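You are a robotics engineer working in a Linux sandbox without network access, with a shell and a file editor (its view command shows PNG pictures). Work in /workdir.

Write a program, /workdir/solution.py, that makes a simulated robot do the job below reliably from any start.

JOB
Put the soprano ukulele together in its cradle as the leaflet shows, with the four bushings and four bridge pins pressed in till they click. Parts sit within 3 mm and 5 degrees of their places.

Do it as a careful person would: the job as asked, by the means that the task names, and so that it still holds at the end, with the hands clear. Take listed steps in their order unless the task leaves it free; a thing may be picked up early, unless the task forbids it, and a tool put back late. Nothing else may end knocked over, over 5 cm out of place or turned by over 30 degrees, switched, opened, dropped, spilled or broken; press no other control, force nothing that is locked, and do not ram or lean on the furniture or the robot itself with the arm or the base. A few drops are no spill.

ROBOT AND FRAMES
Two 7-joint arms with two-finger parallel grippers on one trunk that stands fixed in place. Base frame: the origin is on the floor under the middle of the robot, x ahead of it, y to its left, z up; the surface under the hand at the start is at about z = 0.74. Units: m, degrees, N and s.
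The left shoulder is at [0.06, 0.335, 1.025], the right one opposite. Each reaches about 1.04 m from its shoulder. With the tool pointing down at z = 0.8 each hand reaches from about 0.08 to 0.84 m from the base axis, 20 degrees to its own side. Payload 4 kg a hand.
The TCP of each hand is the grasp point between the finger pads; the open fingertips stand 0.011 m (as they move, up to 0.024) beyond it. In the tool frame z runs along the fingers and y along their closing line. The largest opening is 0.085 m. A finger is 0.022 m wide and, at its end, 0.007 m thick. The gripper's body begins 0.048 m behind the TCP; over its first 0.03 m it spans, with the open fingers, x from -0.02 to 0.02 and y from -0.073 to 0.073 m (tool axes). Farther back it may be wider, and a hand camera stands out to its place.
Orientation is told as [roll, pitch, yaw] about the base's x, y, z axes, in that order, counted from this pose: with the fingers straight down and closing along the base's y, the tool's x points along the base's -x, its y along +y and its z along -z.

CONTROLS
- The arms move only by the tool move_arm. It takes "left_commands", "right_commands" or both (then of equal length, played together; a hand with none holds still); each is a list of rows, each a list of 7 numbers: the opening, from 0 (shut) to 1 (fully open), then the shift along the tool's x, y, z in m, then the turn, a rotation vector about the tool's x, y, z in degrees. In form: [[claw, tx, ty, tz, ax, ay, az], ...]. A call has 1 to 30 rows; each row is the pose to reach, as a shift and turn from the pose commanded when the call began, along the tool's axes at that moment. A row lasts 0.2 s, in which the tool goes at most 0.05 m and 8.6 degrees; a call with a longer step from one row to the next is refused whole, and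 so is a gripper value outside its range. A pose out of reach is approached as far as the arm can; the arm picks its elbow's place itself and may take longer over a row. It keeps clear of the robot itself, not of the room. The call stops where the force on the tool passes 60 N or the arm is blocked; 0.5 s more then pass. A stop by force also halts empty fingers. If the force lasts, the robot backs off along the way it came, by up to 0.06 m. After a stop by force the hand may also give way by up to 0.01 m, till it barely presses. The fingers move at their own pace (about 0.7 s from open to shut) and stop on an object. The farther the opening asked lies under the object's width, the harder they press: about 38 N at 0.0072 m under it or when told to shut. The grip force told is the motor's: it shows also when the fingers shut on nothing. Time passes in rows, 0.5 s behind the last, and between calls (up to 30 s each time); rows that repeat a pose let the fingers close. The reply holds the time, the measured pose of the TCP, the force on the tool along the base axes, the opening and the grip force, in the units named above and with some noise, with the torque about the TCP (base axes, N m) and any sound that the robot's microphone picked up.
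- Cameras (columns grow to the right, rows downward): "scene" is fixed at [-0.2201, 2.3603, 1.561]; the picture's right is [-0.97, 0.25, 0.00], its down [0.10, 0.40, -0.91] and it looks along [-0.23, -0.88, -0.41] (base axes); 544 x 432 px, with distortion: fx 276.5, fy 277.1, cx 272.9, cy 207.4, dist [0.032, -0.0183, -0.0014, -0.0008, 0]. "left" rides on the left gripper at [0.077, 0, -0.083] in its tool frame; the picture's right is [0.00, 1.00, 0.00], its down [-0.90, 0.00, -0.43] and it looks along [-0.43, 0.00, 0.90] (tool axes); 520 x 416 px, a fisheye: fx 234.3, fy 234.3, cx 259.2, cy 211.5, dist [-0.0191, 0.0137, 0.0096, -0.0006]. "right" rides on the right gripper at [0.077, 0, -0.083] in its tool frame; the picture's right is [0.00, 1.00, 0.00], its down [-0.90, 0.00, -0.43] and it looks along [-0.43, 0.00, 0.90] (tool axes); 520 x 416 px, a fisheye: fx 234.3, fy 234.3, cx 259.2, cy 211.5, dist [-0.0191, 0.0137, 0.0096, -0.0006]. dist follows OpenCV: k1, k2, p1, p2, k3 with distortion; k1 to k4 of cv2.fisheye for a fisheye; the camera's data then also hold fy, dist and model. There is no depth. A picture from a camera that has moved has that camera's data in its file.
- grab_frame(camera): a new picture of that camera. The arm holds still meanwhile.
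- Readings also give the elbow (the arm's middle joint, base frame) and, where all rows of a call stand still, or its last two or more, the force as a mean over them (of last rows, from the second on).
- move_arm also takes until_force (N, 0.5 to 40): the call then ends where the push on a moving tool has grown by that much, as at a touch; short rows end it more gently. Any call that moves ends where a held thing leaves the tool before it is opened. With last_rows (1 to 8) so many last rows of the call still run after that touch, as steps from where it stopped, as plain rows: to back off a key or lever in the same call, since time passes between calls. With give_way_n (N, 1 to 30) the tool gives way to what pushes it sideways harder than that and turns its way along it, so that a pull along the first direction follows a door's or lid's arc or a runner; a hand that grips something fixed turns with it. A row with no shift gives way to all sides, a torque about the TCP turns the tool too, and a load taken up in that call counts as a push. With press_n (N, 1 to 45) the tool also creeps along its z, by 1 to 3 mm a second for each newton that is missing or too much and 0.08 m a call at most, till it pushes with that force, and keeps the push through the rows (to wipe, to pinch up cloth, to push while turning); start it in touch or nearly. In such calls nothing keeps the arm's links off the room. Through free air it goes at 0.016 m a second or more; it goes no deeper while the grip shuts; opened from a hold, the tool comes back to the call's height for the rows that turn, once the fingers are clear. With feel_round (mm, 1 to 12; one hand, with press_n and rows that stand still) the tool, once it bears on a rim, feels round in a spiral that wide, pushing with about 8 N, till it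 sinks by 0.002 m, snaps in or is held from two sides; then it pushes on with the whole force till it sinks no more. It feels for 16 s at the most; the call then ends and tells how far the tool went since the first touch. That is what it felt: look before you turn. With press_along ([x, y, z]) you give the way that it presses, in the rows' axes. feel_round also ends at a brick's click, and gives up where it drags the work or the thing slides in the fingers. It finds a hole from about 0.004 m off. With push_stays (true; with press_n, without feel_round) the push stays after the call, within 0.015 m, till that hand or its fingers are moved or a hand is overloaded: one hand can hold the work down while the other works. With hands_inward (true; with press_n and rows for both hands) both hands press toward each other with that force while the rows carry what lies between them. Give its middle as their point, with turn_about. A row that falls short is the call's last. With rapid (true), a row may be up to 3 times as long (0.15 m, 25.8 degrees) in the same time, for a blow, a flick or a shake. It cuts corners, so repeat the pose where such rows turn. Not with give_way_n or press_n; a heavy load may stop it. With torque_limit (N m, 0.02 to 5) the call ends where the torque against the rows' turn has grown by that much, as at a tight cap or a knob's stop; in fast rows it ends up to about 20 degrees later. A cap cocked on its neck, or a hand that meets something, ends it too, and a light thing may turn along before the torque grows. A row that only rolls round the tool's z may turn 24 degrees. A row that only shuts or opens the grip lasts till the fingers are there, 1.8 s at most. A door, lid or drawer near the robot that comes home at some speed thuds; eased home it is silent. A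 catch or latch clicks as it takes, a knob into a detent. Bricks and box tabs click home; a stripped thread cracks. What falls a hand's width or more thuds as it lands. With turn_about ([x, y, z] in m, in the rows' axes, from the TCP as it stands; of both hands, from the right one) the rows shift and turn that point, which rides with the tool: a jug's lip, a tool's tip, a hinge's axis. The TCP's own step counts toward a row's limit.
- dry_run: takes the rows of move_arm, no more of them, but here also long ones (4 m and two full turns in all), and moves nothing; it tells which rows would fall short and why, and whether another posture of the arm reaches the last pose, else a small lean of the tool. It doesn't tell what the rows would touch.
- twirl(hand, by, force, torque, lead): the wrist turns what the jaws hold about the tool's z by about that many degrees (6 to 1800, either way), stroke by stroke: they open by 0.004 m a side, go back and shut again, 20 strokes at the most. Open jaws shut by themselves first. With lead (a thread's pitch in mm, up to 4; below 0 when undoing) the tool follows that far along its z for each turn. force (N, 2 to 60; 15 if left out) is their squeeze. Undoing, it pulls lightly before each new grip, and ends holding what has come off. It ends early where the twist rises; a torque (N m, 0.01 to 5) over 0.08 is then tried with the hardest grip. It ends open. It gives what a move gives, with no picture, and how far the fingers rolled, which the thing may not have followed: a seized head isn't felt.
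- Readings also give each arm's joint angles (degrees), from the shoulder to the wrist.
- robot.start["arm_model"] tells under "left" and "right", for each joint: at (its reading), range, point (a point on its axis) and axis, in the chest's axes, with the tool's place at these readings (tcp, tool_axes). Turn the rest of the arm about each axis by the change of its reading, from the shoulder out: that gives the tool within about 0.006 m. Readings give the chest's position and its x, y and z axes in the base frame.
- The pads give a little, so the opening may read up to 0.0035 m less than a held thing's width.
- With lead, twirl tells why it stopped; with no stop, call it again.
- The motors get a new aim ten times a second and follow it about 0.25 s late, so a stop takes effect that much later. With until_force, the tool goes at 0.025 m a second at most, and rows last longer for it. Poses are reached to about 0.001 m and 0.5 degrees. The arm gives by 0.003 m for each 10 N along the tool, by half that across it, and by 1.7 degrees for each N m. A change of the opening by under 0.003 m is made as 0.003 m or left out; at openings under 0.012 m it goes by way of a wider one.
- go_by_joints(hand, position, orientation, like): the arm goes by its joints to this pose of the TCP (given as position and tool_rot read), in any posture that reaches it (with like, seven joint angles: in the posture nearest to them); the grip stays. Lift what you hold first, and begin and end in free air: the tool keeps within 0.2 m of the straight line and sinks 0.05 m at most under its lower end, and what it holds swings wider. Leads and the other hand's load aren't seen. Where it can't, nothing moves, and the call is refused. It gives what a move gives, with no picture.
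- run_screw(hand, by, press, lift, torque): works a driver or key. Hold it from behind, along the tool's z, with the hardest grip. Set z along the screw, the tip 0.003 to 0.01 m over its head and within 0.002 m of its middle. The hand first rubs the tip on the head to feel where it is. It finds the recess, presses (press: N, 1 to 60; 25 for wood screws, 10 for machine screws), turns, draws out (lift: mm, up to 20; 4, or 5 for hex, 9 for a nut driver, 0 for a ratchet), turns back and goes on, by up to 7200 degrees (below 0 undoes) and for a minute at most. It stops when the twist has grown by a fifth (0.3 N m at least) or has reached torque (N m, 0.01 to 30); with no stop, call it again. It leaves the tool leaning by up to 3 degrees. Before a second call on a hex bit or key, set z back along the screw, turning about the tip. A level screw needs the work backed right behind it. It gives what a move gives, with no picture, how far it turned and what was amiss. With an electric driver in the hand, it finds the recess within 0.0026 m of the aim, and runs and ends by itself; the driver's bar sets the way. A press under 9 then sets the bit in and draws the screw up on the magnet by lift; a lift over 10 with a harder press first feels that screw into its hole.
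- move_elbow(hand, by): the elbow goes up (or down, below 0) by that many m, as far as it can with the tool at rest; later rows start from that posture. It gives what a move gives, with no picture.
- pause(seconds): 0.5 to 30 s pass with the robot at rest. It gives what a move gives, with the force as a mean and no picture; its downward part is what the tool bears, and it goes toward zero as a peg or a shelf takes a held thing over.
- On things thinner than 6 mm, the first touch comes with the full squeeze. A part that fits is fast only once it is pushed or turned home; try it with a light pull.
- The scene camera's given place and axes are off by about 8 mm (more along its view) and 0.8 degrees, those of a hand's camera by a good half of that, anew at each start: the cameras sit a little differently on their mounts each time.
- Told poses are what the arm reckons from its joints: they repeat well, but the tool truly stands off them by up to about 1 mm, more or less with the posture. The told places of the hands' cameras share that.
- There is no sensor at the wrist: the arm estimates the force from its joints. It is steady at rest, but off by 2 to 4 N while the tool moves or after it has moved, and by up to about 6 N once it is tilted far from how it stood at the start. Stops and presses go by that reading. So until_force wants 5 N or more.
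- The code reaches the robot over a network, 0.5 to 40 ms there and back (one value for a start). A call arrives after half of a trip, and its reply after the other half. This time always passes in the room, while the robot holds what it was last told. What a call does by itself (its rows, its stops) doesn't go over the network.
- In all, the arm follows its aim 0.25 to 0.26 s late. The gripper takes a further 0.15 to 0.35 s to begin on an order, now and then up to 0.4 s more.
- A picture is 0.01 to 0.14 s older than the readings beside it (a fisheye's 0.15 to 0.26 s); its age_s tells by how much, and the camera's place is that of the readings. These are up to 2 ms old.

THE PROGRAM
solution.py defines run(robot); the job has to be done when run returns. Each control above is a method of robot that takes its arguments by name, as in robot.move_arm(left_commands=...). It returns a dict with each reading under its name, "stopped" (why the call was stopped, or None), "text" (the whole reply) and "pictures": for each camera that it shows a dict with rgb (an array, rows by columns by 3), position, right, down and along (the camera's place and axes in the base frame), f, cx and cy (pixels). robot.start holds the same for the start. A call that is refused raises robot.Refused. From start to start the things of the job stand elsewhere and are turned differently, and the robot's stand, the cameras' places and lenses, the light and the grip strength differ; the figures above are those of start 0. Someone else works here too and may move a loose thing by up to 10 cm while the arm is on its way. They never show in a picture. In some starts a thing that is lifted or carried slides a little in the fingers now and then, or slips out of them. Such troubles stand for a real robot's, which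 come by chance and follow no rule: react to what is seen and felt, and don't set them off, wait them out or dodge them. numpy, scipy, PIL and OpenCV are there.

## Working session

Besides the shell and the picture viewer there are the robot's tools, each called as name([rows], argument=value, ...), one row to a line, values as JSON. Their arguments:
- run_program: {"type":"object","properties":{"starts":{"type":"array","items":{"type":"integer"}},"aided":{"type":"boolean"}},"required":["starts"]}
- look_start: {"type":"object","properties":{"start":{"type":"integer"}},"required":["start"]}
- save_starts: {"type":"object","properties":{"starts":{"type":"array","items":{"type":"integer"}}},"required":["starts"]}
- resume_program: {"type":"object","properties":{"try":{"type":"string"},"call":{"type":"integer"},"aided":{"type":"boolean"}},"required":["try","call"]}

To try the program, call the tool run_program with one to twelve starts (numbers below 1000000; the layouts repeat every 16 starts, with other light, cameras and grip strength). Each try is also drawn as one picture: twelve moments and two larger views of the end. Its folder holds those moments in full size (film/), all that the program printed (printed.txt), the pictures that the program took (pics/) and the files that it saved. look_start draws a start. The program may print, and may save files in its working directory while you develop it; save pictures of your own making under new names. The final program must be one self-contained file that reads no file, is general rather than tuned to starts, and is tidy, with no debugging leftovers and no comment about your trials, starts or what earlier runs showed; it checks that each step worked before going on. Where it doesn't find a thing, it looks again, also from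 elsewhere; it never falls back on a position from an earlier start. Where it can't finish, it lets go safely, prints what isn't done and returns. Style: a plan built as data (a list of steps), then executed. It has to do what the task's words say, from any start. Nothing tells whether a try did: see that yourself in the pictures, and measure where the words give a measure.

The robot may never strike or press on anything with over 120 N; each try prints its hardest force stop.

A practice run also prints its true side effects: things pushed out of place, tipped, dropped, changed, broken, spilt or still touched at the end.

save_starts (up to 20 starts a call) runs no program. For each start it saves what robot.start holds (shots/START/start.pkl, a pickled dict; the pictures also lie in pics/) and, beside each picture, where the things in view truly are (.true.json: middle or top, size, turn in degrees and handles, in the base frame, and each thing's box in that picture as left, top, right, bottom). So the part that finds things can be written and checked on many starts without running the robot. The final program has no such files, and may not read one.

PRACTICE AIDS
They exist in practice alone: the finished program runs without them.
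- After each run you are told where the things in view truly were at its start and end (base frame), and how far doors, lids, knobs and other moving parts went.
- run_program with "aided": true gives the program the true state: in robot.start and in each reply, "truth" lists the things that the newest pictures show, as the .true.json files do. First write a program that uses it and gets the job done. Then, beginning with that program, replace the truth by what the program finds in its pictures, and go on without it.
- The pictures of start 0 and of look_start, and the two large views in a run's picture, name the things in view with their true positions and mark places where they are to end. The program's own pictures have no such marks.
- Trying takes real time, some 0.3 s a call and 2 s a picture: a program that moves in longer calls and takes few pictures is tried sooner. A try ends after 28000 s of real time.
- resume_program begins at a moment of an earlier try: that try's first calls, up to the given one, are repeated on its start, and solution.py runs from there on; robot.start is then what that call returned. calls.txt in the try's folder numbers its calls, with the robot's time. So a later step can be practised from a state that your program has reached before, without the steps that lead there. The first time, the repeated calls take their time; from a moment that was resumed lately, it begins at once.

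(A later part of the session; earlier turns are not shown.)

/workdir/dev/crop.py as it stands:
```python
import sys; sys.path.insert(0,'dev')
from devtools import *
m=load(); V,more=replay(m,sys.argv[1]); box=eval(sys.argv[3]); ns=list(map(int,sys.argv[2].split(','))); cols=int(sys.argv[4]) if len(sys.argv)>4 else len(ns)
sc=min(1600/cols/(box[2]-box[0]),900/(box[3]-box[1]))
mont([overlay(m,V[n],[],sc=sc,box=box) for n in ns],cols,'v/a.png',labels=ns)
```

```bash
cd /workdir && grep -E "====|PRINT|SEARCH|BELIEF|recognise|set down|grip |floor" runs/038_start15/notes.txt | sed 's/array//g' | cut -c1-230 | awk '/step 16/{exit} {print}'
```

```text
 125  172.7 ==== step 9 fit the nut real 0
 132  189.9 grip 34.50 0.41
 137  201.9 set down -0.22 [2.3 4.9 2.3] 1069.80 [ 81.6  83.1  49.2 121.5 -44.1 -49.2 -45.4]
 144  213.4 floor -0.61 [-1.5  0.8  4.5]
 146  216.1 grip 34.50 -0.77
 159  236.9 SEARCH ['nut1 [ -56. -201.  -54.] yaw 90 sure 0.81'] truth {(-57, -201, -52): (83, 90)} #1 real 5
 165  244.1 recognise [(1, ([1.  , 0.54]))]
 165  244.1 BELIEF nut1 [ -57. -201.  -52.] yaw 89 sure 0.81 truth ((-57, -201, -52), (83, 90)) #3
 168  248.9 floor -0.86 [-1.5  0.   5.4]
 170  251.7 grip 34.50 -0.47
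 175  266.5 set down -0.17 [1.  5.2 2.4] 1068.00 [ 81.4  83.4  49.4 121.2 -43.9 -49.1 -45.8]
 184  279.8 recognise [(0, ([1.  , 0.92]))]
 184  279.8 BELIEF nut [  -1. -199.   13.] yaw -90 sure 0.81 truth ((-1, -199, 10), (90, 0)) #5
 187  284.3 grip 0.00 1.11
 187  284.3 PRINT The nut: the fingers closed on nothing.
 196  299.5 SEARCH ['nut [  -1. -199.   11.] yaw 90 sure 0.58'] truth {(-1, -199, 10): (90, 0)} #7 real 6
 203  313.9 recognise [(0, ([1., 1.]))]
 203  313.9 BELIEF nut [  -1. -199.   10.] yaw 90 sure 0.58 truth ((-1, -199, 10), (90, 0)) #9
 206  318.5 grip 5.30 0.54
 247  362.2 ==== step 10 fit bushing 1 real 84
 251  370.9 grip 12.50 0.57
 256  382.2 set down -0.20 [2.1 4.7 1.9] 998.90 [ 88.7  92.7  60.5 121.6 -36.5 -39.  -62.2]
 263  393.8 grip 11.50 -0.63
 268  403.6 set down -1.45 [2.  5.9 2.4] 997.00 [ 88.1  93.1  60.5 121.4 -36.2 -40.  -62.5]
 275  415.7 grip 11.50 -0.13
 288  436.6 SEARCH ['bushing [ -54. -200.  -47.] yaw -0 sure 0.59'] truth {(-54, -200, -52): (-23, 180), (-22, -436, -44): (0, 0), (8, -391, -44): (0, 0), (38, -436, -44): (0, 0)} #15 real 5
 297  454.5 grip 12.50 -0.30
 325  489.8 ==== step 11 fit bushing 2 real 142
 329  497.6 grip 12.50 -0.30
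 334  508.7 set down -1.15 [0.5 4.  7.4] 1001.80 [ 88.1  92.4  59.8 121.4 -37.4 -39.9 -61.1]
 341  520.6 grip 11.50 -0.23
 354  541.3 SEARCH ['bushing1 [  63. -200.  -49.] yaw 95 sure 0.51'] truth {(18, -280, 0): (-1, 0), (62, -199, -49): (0, 90), (38, -436, -44): (0, 0), (-54, -200, -52): (-23, 180)} #23 real 5
 363  559.6 grip 12.50 -0.04
 396  605.6 ==== step 12 fit bushing 3 real 204
 403  618.4 recognise [(0, ([0.84, 0.41])), (2, ([0.91, 0.81]))]
 403  618.4 BELIEF bushing2 [ -53. -200.  -52.] yaw 1 sure 0.59 truth ((-54, -200, -52), (-23, 180)) #31
 407  625.5 grip 12.00 0.19
 413  642.1 set down -0.64 [1.8 5.  2.4] 1036.20 [ 85.2  87.8  54.6 121.3 -41.7 -44.2 -52.9]
 422  653.2 recognise [(1, ([0.81, 0.51])), (1, ([0.73, 0.54]))]
 422  653.2 BELIEF bushing1 [   0. -197.    9.] yaw -88 sure 0.59 truth ((1, -197, 11), (179, 90)) #33
 425  657.8 grip 12.00 -0.30
 430  668.0 set down -1.44 [1.7 4.7 2.3] 1025.00 [ 86.1  89.3  56.6 121.2 -39.8 -42.7 -55.5]
 439  679.4 recognise [(0, ([0.74, 0.59])), (2, ([0.69, 0.39]))]
 439  679.4 BELIEF bushing [  -3. -198.    7.] yaw -90 sure 0.59 truth ((-2, -198, 8), (252, 0)) #35
 442  684.1 grip 11.50 -0.08
 444  687.3 PRINT The bushing: DROPPED.
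 452  699.6 SEARCH ['bushing [-169. -269.  -64.] yaw 0 sure 0.34'] truth {(-167, -270, -62): (151, 90), (18, -280, 0): (-1, 0), (62, -199, -49): (0, 90), (-14, -280, 0): (0, 0)} #37 real 5
 458  708.7 recognise [(1, ([0.93, 0.59])), (1, ([0.69, 0.47]))]
 458  708.7 BELIEF bushing1 [  64. -200.  -51.] yaw 88 sure 0.51 truth ((62, -199, -49), (0, 90)) #39
 461  713.1 grip 11.50 -0.13
 466  727.9 set down -2.36 [2.  4.8 6.1] 982.00 [ 89.6  95.1  62.9 121.1 -33.9 -37.1 -66.4]
 475  740.5 recognise [(0, ([0.78, 0.64])), (2, ([0.69, 0.48]))]
 475  740.5 BELIEF bushing [  -2. -198.    8.] yaw -92 sure 0.51 truth ((-2, -198, 8), (196, 0)) #41
 478  745.0 grip 11.50 0.07
 510  788.8 ==== step 13 fit bushing 4 real 298
 514  794.5 BELIEF bushing [-169. -269.  -64.] yaw 0 sure 0.34 truth ((-167, -270, -62), (151, 90)) #46
 514  794.5 PRINT The bushing: it is not where it was seen.
 523  807.8 SEARCH ['bushing1 [-166. -271.  -63.] yaw -119 sure 0.40'] truth {(-167, -270, -62): (151, 90), (-14, -280, 0): (0, 0), (18, -280, 0): (-1, 0), (18, -315, 0): (199, 0)} #48 real 5
 529  819.9 recognise [(1, ([0.66, 0.82])), (1, ([0.5 , 0.53]))]
 529  819.9 BELIEF bushing1 [-167. -270.  -64.] yaw -118 sure 0.40 truth ((-167, -270, -62), (151, 90)) #50
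 532  824.3 grip 11.50 0.45
 537  835.7 set down -1.75 [0.4 5.6 6.3] 988.20 [ 89.1  94.2  62.  121.3 -34.7 -38.2 -65.2]
 546  847.9 recognise [(0, ([0.77, 0.48])), (2, ([0.79, 0.48]))]
 546  847.9 BELIEF bushing [  -1. -198.    9.] yaw -89 sure 0.40 truth ((-1, -198, 8), (202, 0)) #52
 549  852.5 grip 11.50 -0.39
 551  855.7 PRINT The bushing: DROPPED.
 559  868.2 SEARCH ['bushing1 [-109. -253.  -62.] yaw -11 sure 0.33'] truth {(-110, -253, -62): (88, 90), (18, -280, 0): (-1, 0), (18, -315, 0): (199, 0), (-14, -280, 0): (0, 0)} #54 real 5
 565  874.7 recognise [(1, ([0.81, 0.57])), (1, ([0.9 , 0.69]))]
 565  874.7 BELIEF bushing1 [-109. -253.  -62.] yaw 178 sure 0.33 truth ((-110, -253, -62), (88, 90)) #56
 569  885.3 grip 7.30 -0.36
 582  903.5 recognise [(1, ([0.84, 0.68])), (1, ([0.67, 0.49]))]
 582  903.5 BELIEF bushing1 [-144. -249.  -63.] yaw 177 sure 0.33 truth ((-145, -250, -62), (87, 90)) #58
 585  907.8 grip 11.50 -0.13
 590  920.5 set down -1.58 [1.6 4.1 1.8] 1025.90 [ 85.9  89.2  56.1 121.2 -40.4 -43.1 -55. ]
 599  931.7 recognise [(0, ([0.78, 0.55])), (2, ([0.7 , 0.42]))]
 599  931.7 BELIEF bushing [  -1. -198.    7.] yaw -91 sure 0.33 truth ((-1, -199, 8), (112, 0)) #60
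 602  936.4 grip 11.50 0.34
 635  981.7 ==== step 14 fit the bridge real 396
 643 1001.9 grip 72.00 0.29
 648 1016.9 set down 0.28 [-1.5  5.  -5.8] 1041.90 [-39.8  88.2 -45.3  57.6 -27.1  79.5 124.5]
 655 1028.7 grip 72.00 -0.82
 660 1037.8 set down 2.70 [-2.9  3.  -7.1] 1040.00 [-40.3  88.5 -47.1  58.  -25.8  78.8 123.6]
 667 1049.3 grip 72.70 -0.12
 680 1072.3 SEARCH ['bridge2 [-170.  143.  -64.] yaw 178 sure 0.70'] truth {(-170, 142, -64): (-2, 180)} #66 real 12
 686 1086.3 recognise [(0, ([0.62, 0.63])), (0, ([0.79, 0.83])), (2, ([0.96, 1.  ])), (2, ([0.71, 0.73]))]
 686 1086.3 BELIEF bridge2 [-170.  142.  -63.] yaw 178 sure 0.70 truth ((-170, 142, -64), (-2, 180)) #68
 689 1091.4 grip 72.00 -0.06
 694 1102.2 set down 0.68 [-1.2  2.1 -5.4] 1033.10 [-41.   89.6 -49.4  57.6 -23.1  78.3 122.3]
 703 1112.9 recognise [(1, ([1.  , 0.97])), (1, ([1.  , 0.97]))]
 703 1112.9 BELIEF bridge1 [  1. 140.  14.] yaw 180 sure 0.70 truth ((1, 139, 13), (185, 90)) #70
 706 1117.8 grip 72.00 0.06
 711 1127.3 set down -0.18 [-2.1  3.2 -5.1] 1026.00 [-41.6  90.5 -51.7  57.8 -21.   77.6 121.2]
 720 1140.2 recognise [(0, ([0.97, 0.92])), (0, ([0.61, 0.58])), (2, ([0.71, 0.69])), (2, ([0.99, 0.95]))]
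 720 1140.2 BELIEF bridge [  0. 139.   5.] yaw -180 sure 0.70 truth ((1, 138, 4), (180, 0)) #72
 723 1144.8 grip 26.00 1.00
 751 1176.2 ==== step 15 fit the saddle real 515
 755 1184.9 grip 54.00 0.02
 760 1195.2 set down -0.53 [-1.   2.8 -6. ] 1023.00 [-42.   90.9 -51.9  56.9 -20.5  78.6 120.9]
 767 1211.6 floor 0.38 [-1.3 -0.6  5.6]
 769 1214.5 grip 54.00 -0.30
 782 1237.3 SEARCH ['saddle1 [-160.  144.  -67.] yaw -1 sure 0.80'] truth {(-159, 144, -67): (252, 90)} #79 real 7
 789 1253.3 recognise [(1, ([1., 1.]))]
 789 1253.3 BELIEF saddle1 [-160.  144.  -66.] yaw -1 sure 0.80 truth ((-159, 144, -67), (252, 90)) #81
 792 1258.9 floor -0.15 [ 1.4  0.5 -0.3]
 794 1261.7 grip 54.00 0.20
 799 1276.2 set down 0.55 [-0.5  2.  -6.1] 1012.90 [-43.2  92.3 -56.7  57.1 -15.2  77.5 117.9]
 808 1289.5 recognise [(0, ([1.  , 0.59]))]
 808 1289.5 BELIEF saddle [ -0. 140.   5.] yaw -180 sure 0.80 truth ((0, 139, 5), (180, 0)) #83
 811 1294.1 grip 2.70 -0.18
```

```bash
cd /workdir && grep -vE "poised|examine|  >.*(stopped|thud)" runs/038_start15/notes.txt | sed 's/array//g' | cut -c1-250 | awk '/step 16/{p=1} p{print}' | head -75
```

```text
 834 1316.7 ==== step 16 fit pin 1 real 584
 837 1322.2 BELIEF pin [-54. 223. -52.] yaw 60 sure 0.61 truth ((-53, 222, -52), (173, 83)) #88
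 841 1328.9 floor -0.03 [ 1.6 -0.3  5.3]
 843 1331.5 grip 7.30 -0.75
 853 1344.8 BELIEF pin [-142.  171.  -66.] yaw 43 sure 0.62 truth ((-141, 170, -65), (-71, 83)) #89
 857 1351.8 floor 0.94 [-0.3  0.   3.6]
 859 1354.2 grip 7.30 -0.40
 861 1357.3 PRINT The pin: DROPPED.
 861 1357.3 TROUBLE [ -53.38  197.48   67.93 -144.16  107.79    0.  ]
 869 1371.1 SEARCH ['pin [-109.  207.  -63.] yaw -8 sure 0.47'] truth {(-25, 320, -65): (214, 83), (-130, 218, -65): (-62, 83), (-108, 206, -65): (260, 90), (73, 217, -52): (63, 83)} #91 real 6
 872 1378.3 BELIEF pin [ 73. 217. -52.] yaw -50 sure 0.66 truth ((73, 217, -52), (63, 83)) #92
 876 1385.3 floor 0.57 [-2.6  0.   5.7]
 878 1387.5 grip 6.70 -0.70
 880 1391.3 PRINT The pin: DROPPED.
 880 1391.3 TROUBLE [ -21.81  211.35   82.73  133.33 -120.84    0.34]
 888 1405.4 SEARCH ['pin [-12. 236. -51.] yaw -83 sure 0.56'] truth {(-25, 320, -65): (214, 83), (-130, 218, -65): (-62, 83), (-108, 206, -65): (260, 90), (-12, 235, -52): (14, 84)} #94 real 7
 891 1414.0 BELIEF pin [-26. 322. -66.] yaw -33 sure 0.58 truth ((-25, 320, -65), (214, 83)) #95
 895 1420.6 floor 1.66 [-0.5  0.3  6.5]
 897 1427.2 grip 6.70 -0.87
 904 1437.1 hold pin [ 1.47 -0.07  0.   -0.03 -2.93 -0.62] [0.54 0.64] #97
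 910 1442.7 hold pin [ 1.47 -0.06  0.   -0.04 -2.89 -0.9 ] [0.54 0.63 0.44] #98
 910 1442.7 base bridge [-0.76  0.2  -0.52  0.01  0.01  0.21] [0.76 0.82 0.93] #98
 915 1449.1 lowered 0 0.80 0 12.95 [-1.8  2.  -5.1] [12.92  0.08 -0.93  0.18  0.09  0.14]
 924 1459.8 base bridge [ 0.17  0.15  0.45  0.   -0.    0.16] [0.85 0.73] #100
 927 1465.3 touch -2.01 0.00 [-0.3 -1.8 -0.5]
 928 1469.8 pushed 26 -4.11 0.00 [-5.   0.9 21.7] 18.30 False
 930 1475.1 pushed 33 -4.11 0.00 [-5.   0.9 23.4] 18.60 False
 932 1480.1 pushed 40 -4.21 0.00 [-2.9 -0.3 22.8] 19.20 False
 934 1482.2 PRINT The pin: it does not click.
 934 1482.2 TROUBLE [  18.31  113.24   58.83 -127.92  126.51   -1.66]
 939 1491.8 BELIEF pin [ 17. 115.  17.] yaw 6 sure 0.58 truth ((5, 43, 3), (144, 90)) #101
 939 1491.8 PRINT The pin: it is not where it was seen.
 939 1491.8 TROUBLE [ 14.21 141.99  29.32  78.98 -71.48  70.16]
 948 1509.7 SEARCH ['pin [247. 156. -65.] yaw 179 sure 0.35'] truth {(5, 43, 3): (144, 90), (-11, 235, -52): (14, 84), (-130, 218, -65): (-62, 83), (-108, 206, -65): (260, 90)} #103 real 10
 952 1526.9 BELIEF pin [-131.  218.  -65.] yaw -175 sure 0.63 truth ((-130, 218, -65), (-62, 83)) #104
 956 1534.0 floor 1.18 [ 2.4  0.2 -1.2]
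 958 1536.2 grip 7.30 -0.50
 965 1550.3 hold pin [-0.14 -0.09 -0.01 -0.03 -3.27 -0.59] [0.63 0.72] #106
 971 1555.9 hold pin [-0.14 -0.08 -0.01 -0.02 -3.1  -0.54] [0.62 0.72 0.47] #107
 971 1555.9 base bridge [-0.28 -0.11 -0.55  0.01  0.01  0.04] [0.78 0.8  0.94] #107
 976 1562.5 lowered 0 0.80 0 11.25 [-1.7  2.9 -3.4] [11.26 -0.01 -0.32  0.27 -0.08  0.07]
 985 1573.2 base bridge [ 0.42  0.26  0.39 -0.01  0.02 -0.41] [0.83 0.71] #109
 988 1578.2 touch 11.76 0.00 [ 2.2  0.8 -0.1]
 989 1584.8    > heard: snap
 989 1584.8 pushed 26 -1.54 0.00 [ 2.6 -0.6 21.3] 21.10 True
 991 1586.8 ==== step 17 fit pin 2 real 745
 994 1592.5 BELIEF pin [ 3. 44.  4.] yaw 55 sure 0.64 truth ((5, 43, 3), (144, 90)) #110
 998 1599.7 floor -0.06 [-1.   0.   2.9]
1000 1601.9 grip 7.30 -0.70
1007 1612.2 hold pin [ 0.45 -0.06 -0.01 -0.02 -8.88 -0.39] [0.59 0.7 ] #112
1013 1618.0 hold pin [ 0.46 -0.07 -0.01 -0.01 -8.79 -0.26] [0.6  0.71 0.45] #113
1013 1618.0 base bridge [-0.66  0.22 -0.31  0.02 -0.    0.13] [0.75 0.79 0.98] #113
1018 1624.3 lowered 0 0.80 0 11.80 [-2.8  2.4 -3. ] [11.78 -0.58  0.56  0.25 -0.    0.04]
1027 1635.5 base bridge [ 0.57 -0.13  0.29 -0.    0.01 -0.07] [0.8  0.67] #115
1030 1640.6 touch 11.85 0.00 [1.4 0.4 1. ]
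1031 1646.4 pushed 26 6.55 0.00 [ 0.7 -1.7  2.1] 19.50 False
1033 1653.0 pushed 33 6.05 0.00 [-0.2  0.   2.4] 21.20 False
1035 1660.0    > heard: snap
1035 1660.0 pushed 40 -1.35 0.00 [-3.7  1.  27.8] 19.00 True
1037 1662.0 ==== step 18 fit pin 3 real 806
1040 1669.2 BELIEF pin [-109.  207.  -64.] yaw -10 sure 0.67 truth ((-108, 206, -65), (260, 90)) #116
1044 1676.0 floor -0.20 [-0.8 -0.2  7.8]
1046 1678.9 grip 24.80 -0.64
1056 1694.2 BELIEF pin [-132.  209.  -64.] yaw -10 sure 0.65 truth ((-132, 209, -65), (260, 90)) #117
1060 1701.1 floor -0.49 [-0.5 -0.7  5.9]
1062 1703.6 grip 7.30 -0.40
1069 1713.2 hold pin [ 0.27 -0.05 -0.01  0.01 -8.18  0.17] [0.6  0.54] #119
1075 1718.8 hold pin [ 0.27 -0.04 -0.    0.01 -8.03  0.13] [0.6  0.53 0.44] #120
1075 1718.8 base bridge [ 0.2  -0.04 -0.52  0.02  0.01 -0.21] [0.77 0.76 0.92] #120
1080 1725.2 lowered 0 0.80 0 12.05 [-1.8  4.7 -3.8] [12.04  0.13  0.36  0.03 -0.06 -0.3 ]
1081 1726.3 again 8.15 [-2.1  4.1 -5.2] [ 8.14  0.34  0.47  0.13 -0.21 -0.38]
1090 1737.0 base bridge [ 0.86  0.08  0.34  0.01  0.02 -0.12] [0.77 0.69] #122
1093 1742.4 touch 6.21 0.00 [ 1.9  0.8 -0.6]
1094 1748.2    > heard: snap
1094 1748.2 pushed 26 -0.09 0.00 [0.6 0.7 1.4] 19.10 True
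```

```bash
cd /workdir && grep -E "^ 9(0[5-9]|1[0-9]) " runs/038_start15/trace.txt | cut -c1-160; grep -E "^ 9(1[0-9]) " runs/038_start15/notes.txt | cut -c1-260; echo; grep -E "^ 4(7[4-9]) " runs/036_start14/trace.txt | cut -c1-160;  python3 dev/crop.py 038_start15 98,99,100,107 "(160,130,360,300)" 4
```

```text
 905 1438.6 move_ l rows 4 open 0.0  | pos [650.9 244.5 859.8] rot [-5.8 85.7 89.9] gap 6.7 grip 9 F [-1.3  4.3 -6.5] elb 1014 j [-46  92 -62  65 -17  68 117]
 906 1439.9 move_ l rows 4 open 0.0 {'until_force': 8} | pos [651.1 243.6 852.4] rot [-6.3 85.6 88.9] gap 6.7 grip 8 F [-2.1  2.3 -6.5] elb 1009 j [-45  93 -62 
 907 1440.9 move_ l rows 2 open 0.0  | pos [651.1 243.7 852.5] rot [-6.4 85.6 88.8] gap 6.7 grip 8 F [-2.2  2.5 -6.5] elb 1009 j [-45  93 -62  64 -16  68 117]
 908 1441.8 move_ l rows 2 open 0.0  | pos [650.6 244.6 852.5] rot [-12.9  85.5  82.9] gap 6.7 grip 8 F [-3.3  4.7 -6.7] elb 1009 j [-46  93 -62  64 -16  68 118
 909 1442.7 move_ l rows 2 open 0.0  | pos [650.9 243.6 852.7] rot [-6.5 85.6 88.7] gap 6.7 grip 8 F [-2.3  2.5 -7.8] elb 1009 j [-45  93 -62  64 -16  68 117]
 911 1444.6 move_ l rows 5 open 0.0  | pos [649.1 245.  844.1] rot [-12.9  85.5  82.8] gap 6.7 grip 8 F [-1.8  3.4 -6.3] elb 1003 j [-46  94 -62  64 -16  68 118
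 912 1445.5 move_ l rows 2 open 0.0  | pos [649.3 245.1 844.3] rot [-13.2  85.5  82.6] gap 6.7 grip 8 F [-1.7  3.4 -6.1] elb 1003 j [-46  94 -62  64 -16  68 118
 913 1446.5 move_ l rows 2 open 0.0  | pos [650.2 245.1 844.4] rot [-13.2  85.5  82.6] gap 6.7 grip 8 F [-2.4  2.8 -6. ] elb 1003 j [-46  94 -62  64 -16  68 118
 914 1447.4 move_ l rows 2 open 0.0  | pos [649.3 245.2 844.1] rot [-6.8 85.6 88.4] gap 6.7 grip 9 F [-2.   4.  -6.4] elb 1003 j [-45  94 -62  63 -16  68 118]
 915 1449.1 move_ l rows 6 open 0.0 {'until_force': 6} | pos [649.4 244.9 839.1] rot [-13.8  85.6  82. ] gap 6.7 grip 9 F [-1.8  2.  -5.1] elb 999 j [-46  94 -6
 916 1450.4 move_ l rows 2 open 14.0  | pos [649.3 244.8 838.1] rot [-13.6  85.6  82.1] gap 14.5 grip 0 F [-2.8  2.3 -5. ] elb 998 j [-46  94 -62  64 -16  68 11
 917 1451.5 move_ l rows 3 open 14.0  | pos [649.8 244.7 860.4] rot [-13.9  85.6  81.9] gap 14.5 grip 0 F [-1.6  2.9 -6.6] elb 1014 j [-46  92 -63  65 -16  67 1
 918 1454.9 move_ l rows 14 open 14.0  | pos [650.2 244.8 885.5] rot [ 0.3  0.2 95.7] gap 14.5 grip 0 F [ 2.9 -0.4 -0.9] elb 1303 j [ -2  49 -22  65  17  70  65
 919 1456.2 move_ l rows 1 open 70.0  | pos [651.9 225.  864.9] rot [-0.1  0.1 90.8] gap 70.0 grip 0 F [ 2.7 -0.2 -1.2] elb 1294 j [ -1  51 -23  65  19  67  68]
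 910 1442.7 hold pin [ 1.47 -0.06  0.   -0.04 -2.89 -0.9 ] [0.54 0.63 0.44] #98
 910 1442.7 base bridge [-0.76  0.2  -0.52  0.01  0.01  0.21] [0.76 0.82 0.93] #98
 914 1447.4 poised [-0.36  0.35 -0.23 -0.44 -0.   -0.34] 1003.00
 915 1449.1 lowered 0 0.80 0 12.95 [-1.8  2.  -5.1] [12.92  0.08 -0.93  0.18  0.09  0.14]

 474  620.9 move_ l rows 2 open 0.0  | pos [636.4 244.5 851.8] rot [-28.3  82.8  67.5] gap 6.7 grip 33 F [-1.7 -2.2  1.1] elb 1059 j [-44  86 -51  69 -28  68 12
 475  622.8 move_ l rows 9 open 0.0 {'until_force': 6} | pos [636.  244.4 846.7] rot [-26.8  83.2  68.5] gap 6.7 grip 33 F [-0.3 -1.7  2.9] elb 1053 j [-44  87 
 476  624.5 move_ l rows 6 open 0.0 {'until_force': 9} | pos [635.8 244.7 846.5] rot [-28.7  83.2  66.5] gap 6.7 grip 33 F [-0.5 -1.3  2.6] elb 1052 j [-44  87 
 477  625.8 move_ l rows 2 open 14.0  | pos [635.8 244.7 846.4] rot [-28.6  83.2  66.5] gap 14.0 grip 0 F [-0.4 -1.3  2.2] elb 1052 j [-44  87 -51  68 -28  69 1
 478  626.9 move_ l rows 3 open 14.0  | pos [636.  244.6 868.1] rot [-28.6  83.2  66.6] gap 14.0 grip 0 F [ 0.5 -0.8 -1.5] elb 1068 j [-44  85 -51  69 -29  68 1
 479  630.2 move_ l rows 14 open 14.0  | pos [636.6 244.  892.7] rot [ 0.  -0.2 94.9] gap 14.0 grip 0 F [0.5 0.6 1.7] elb 1323 j [  3  45 -12  68   9  67  71]
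```

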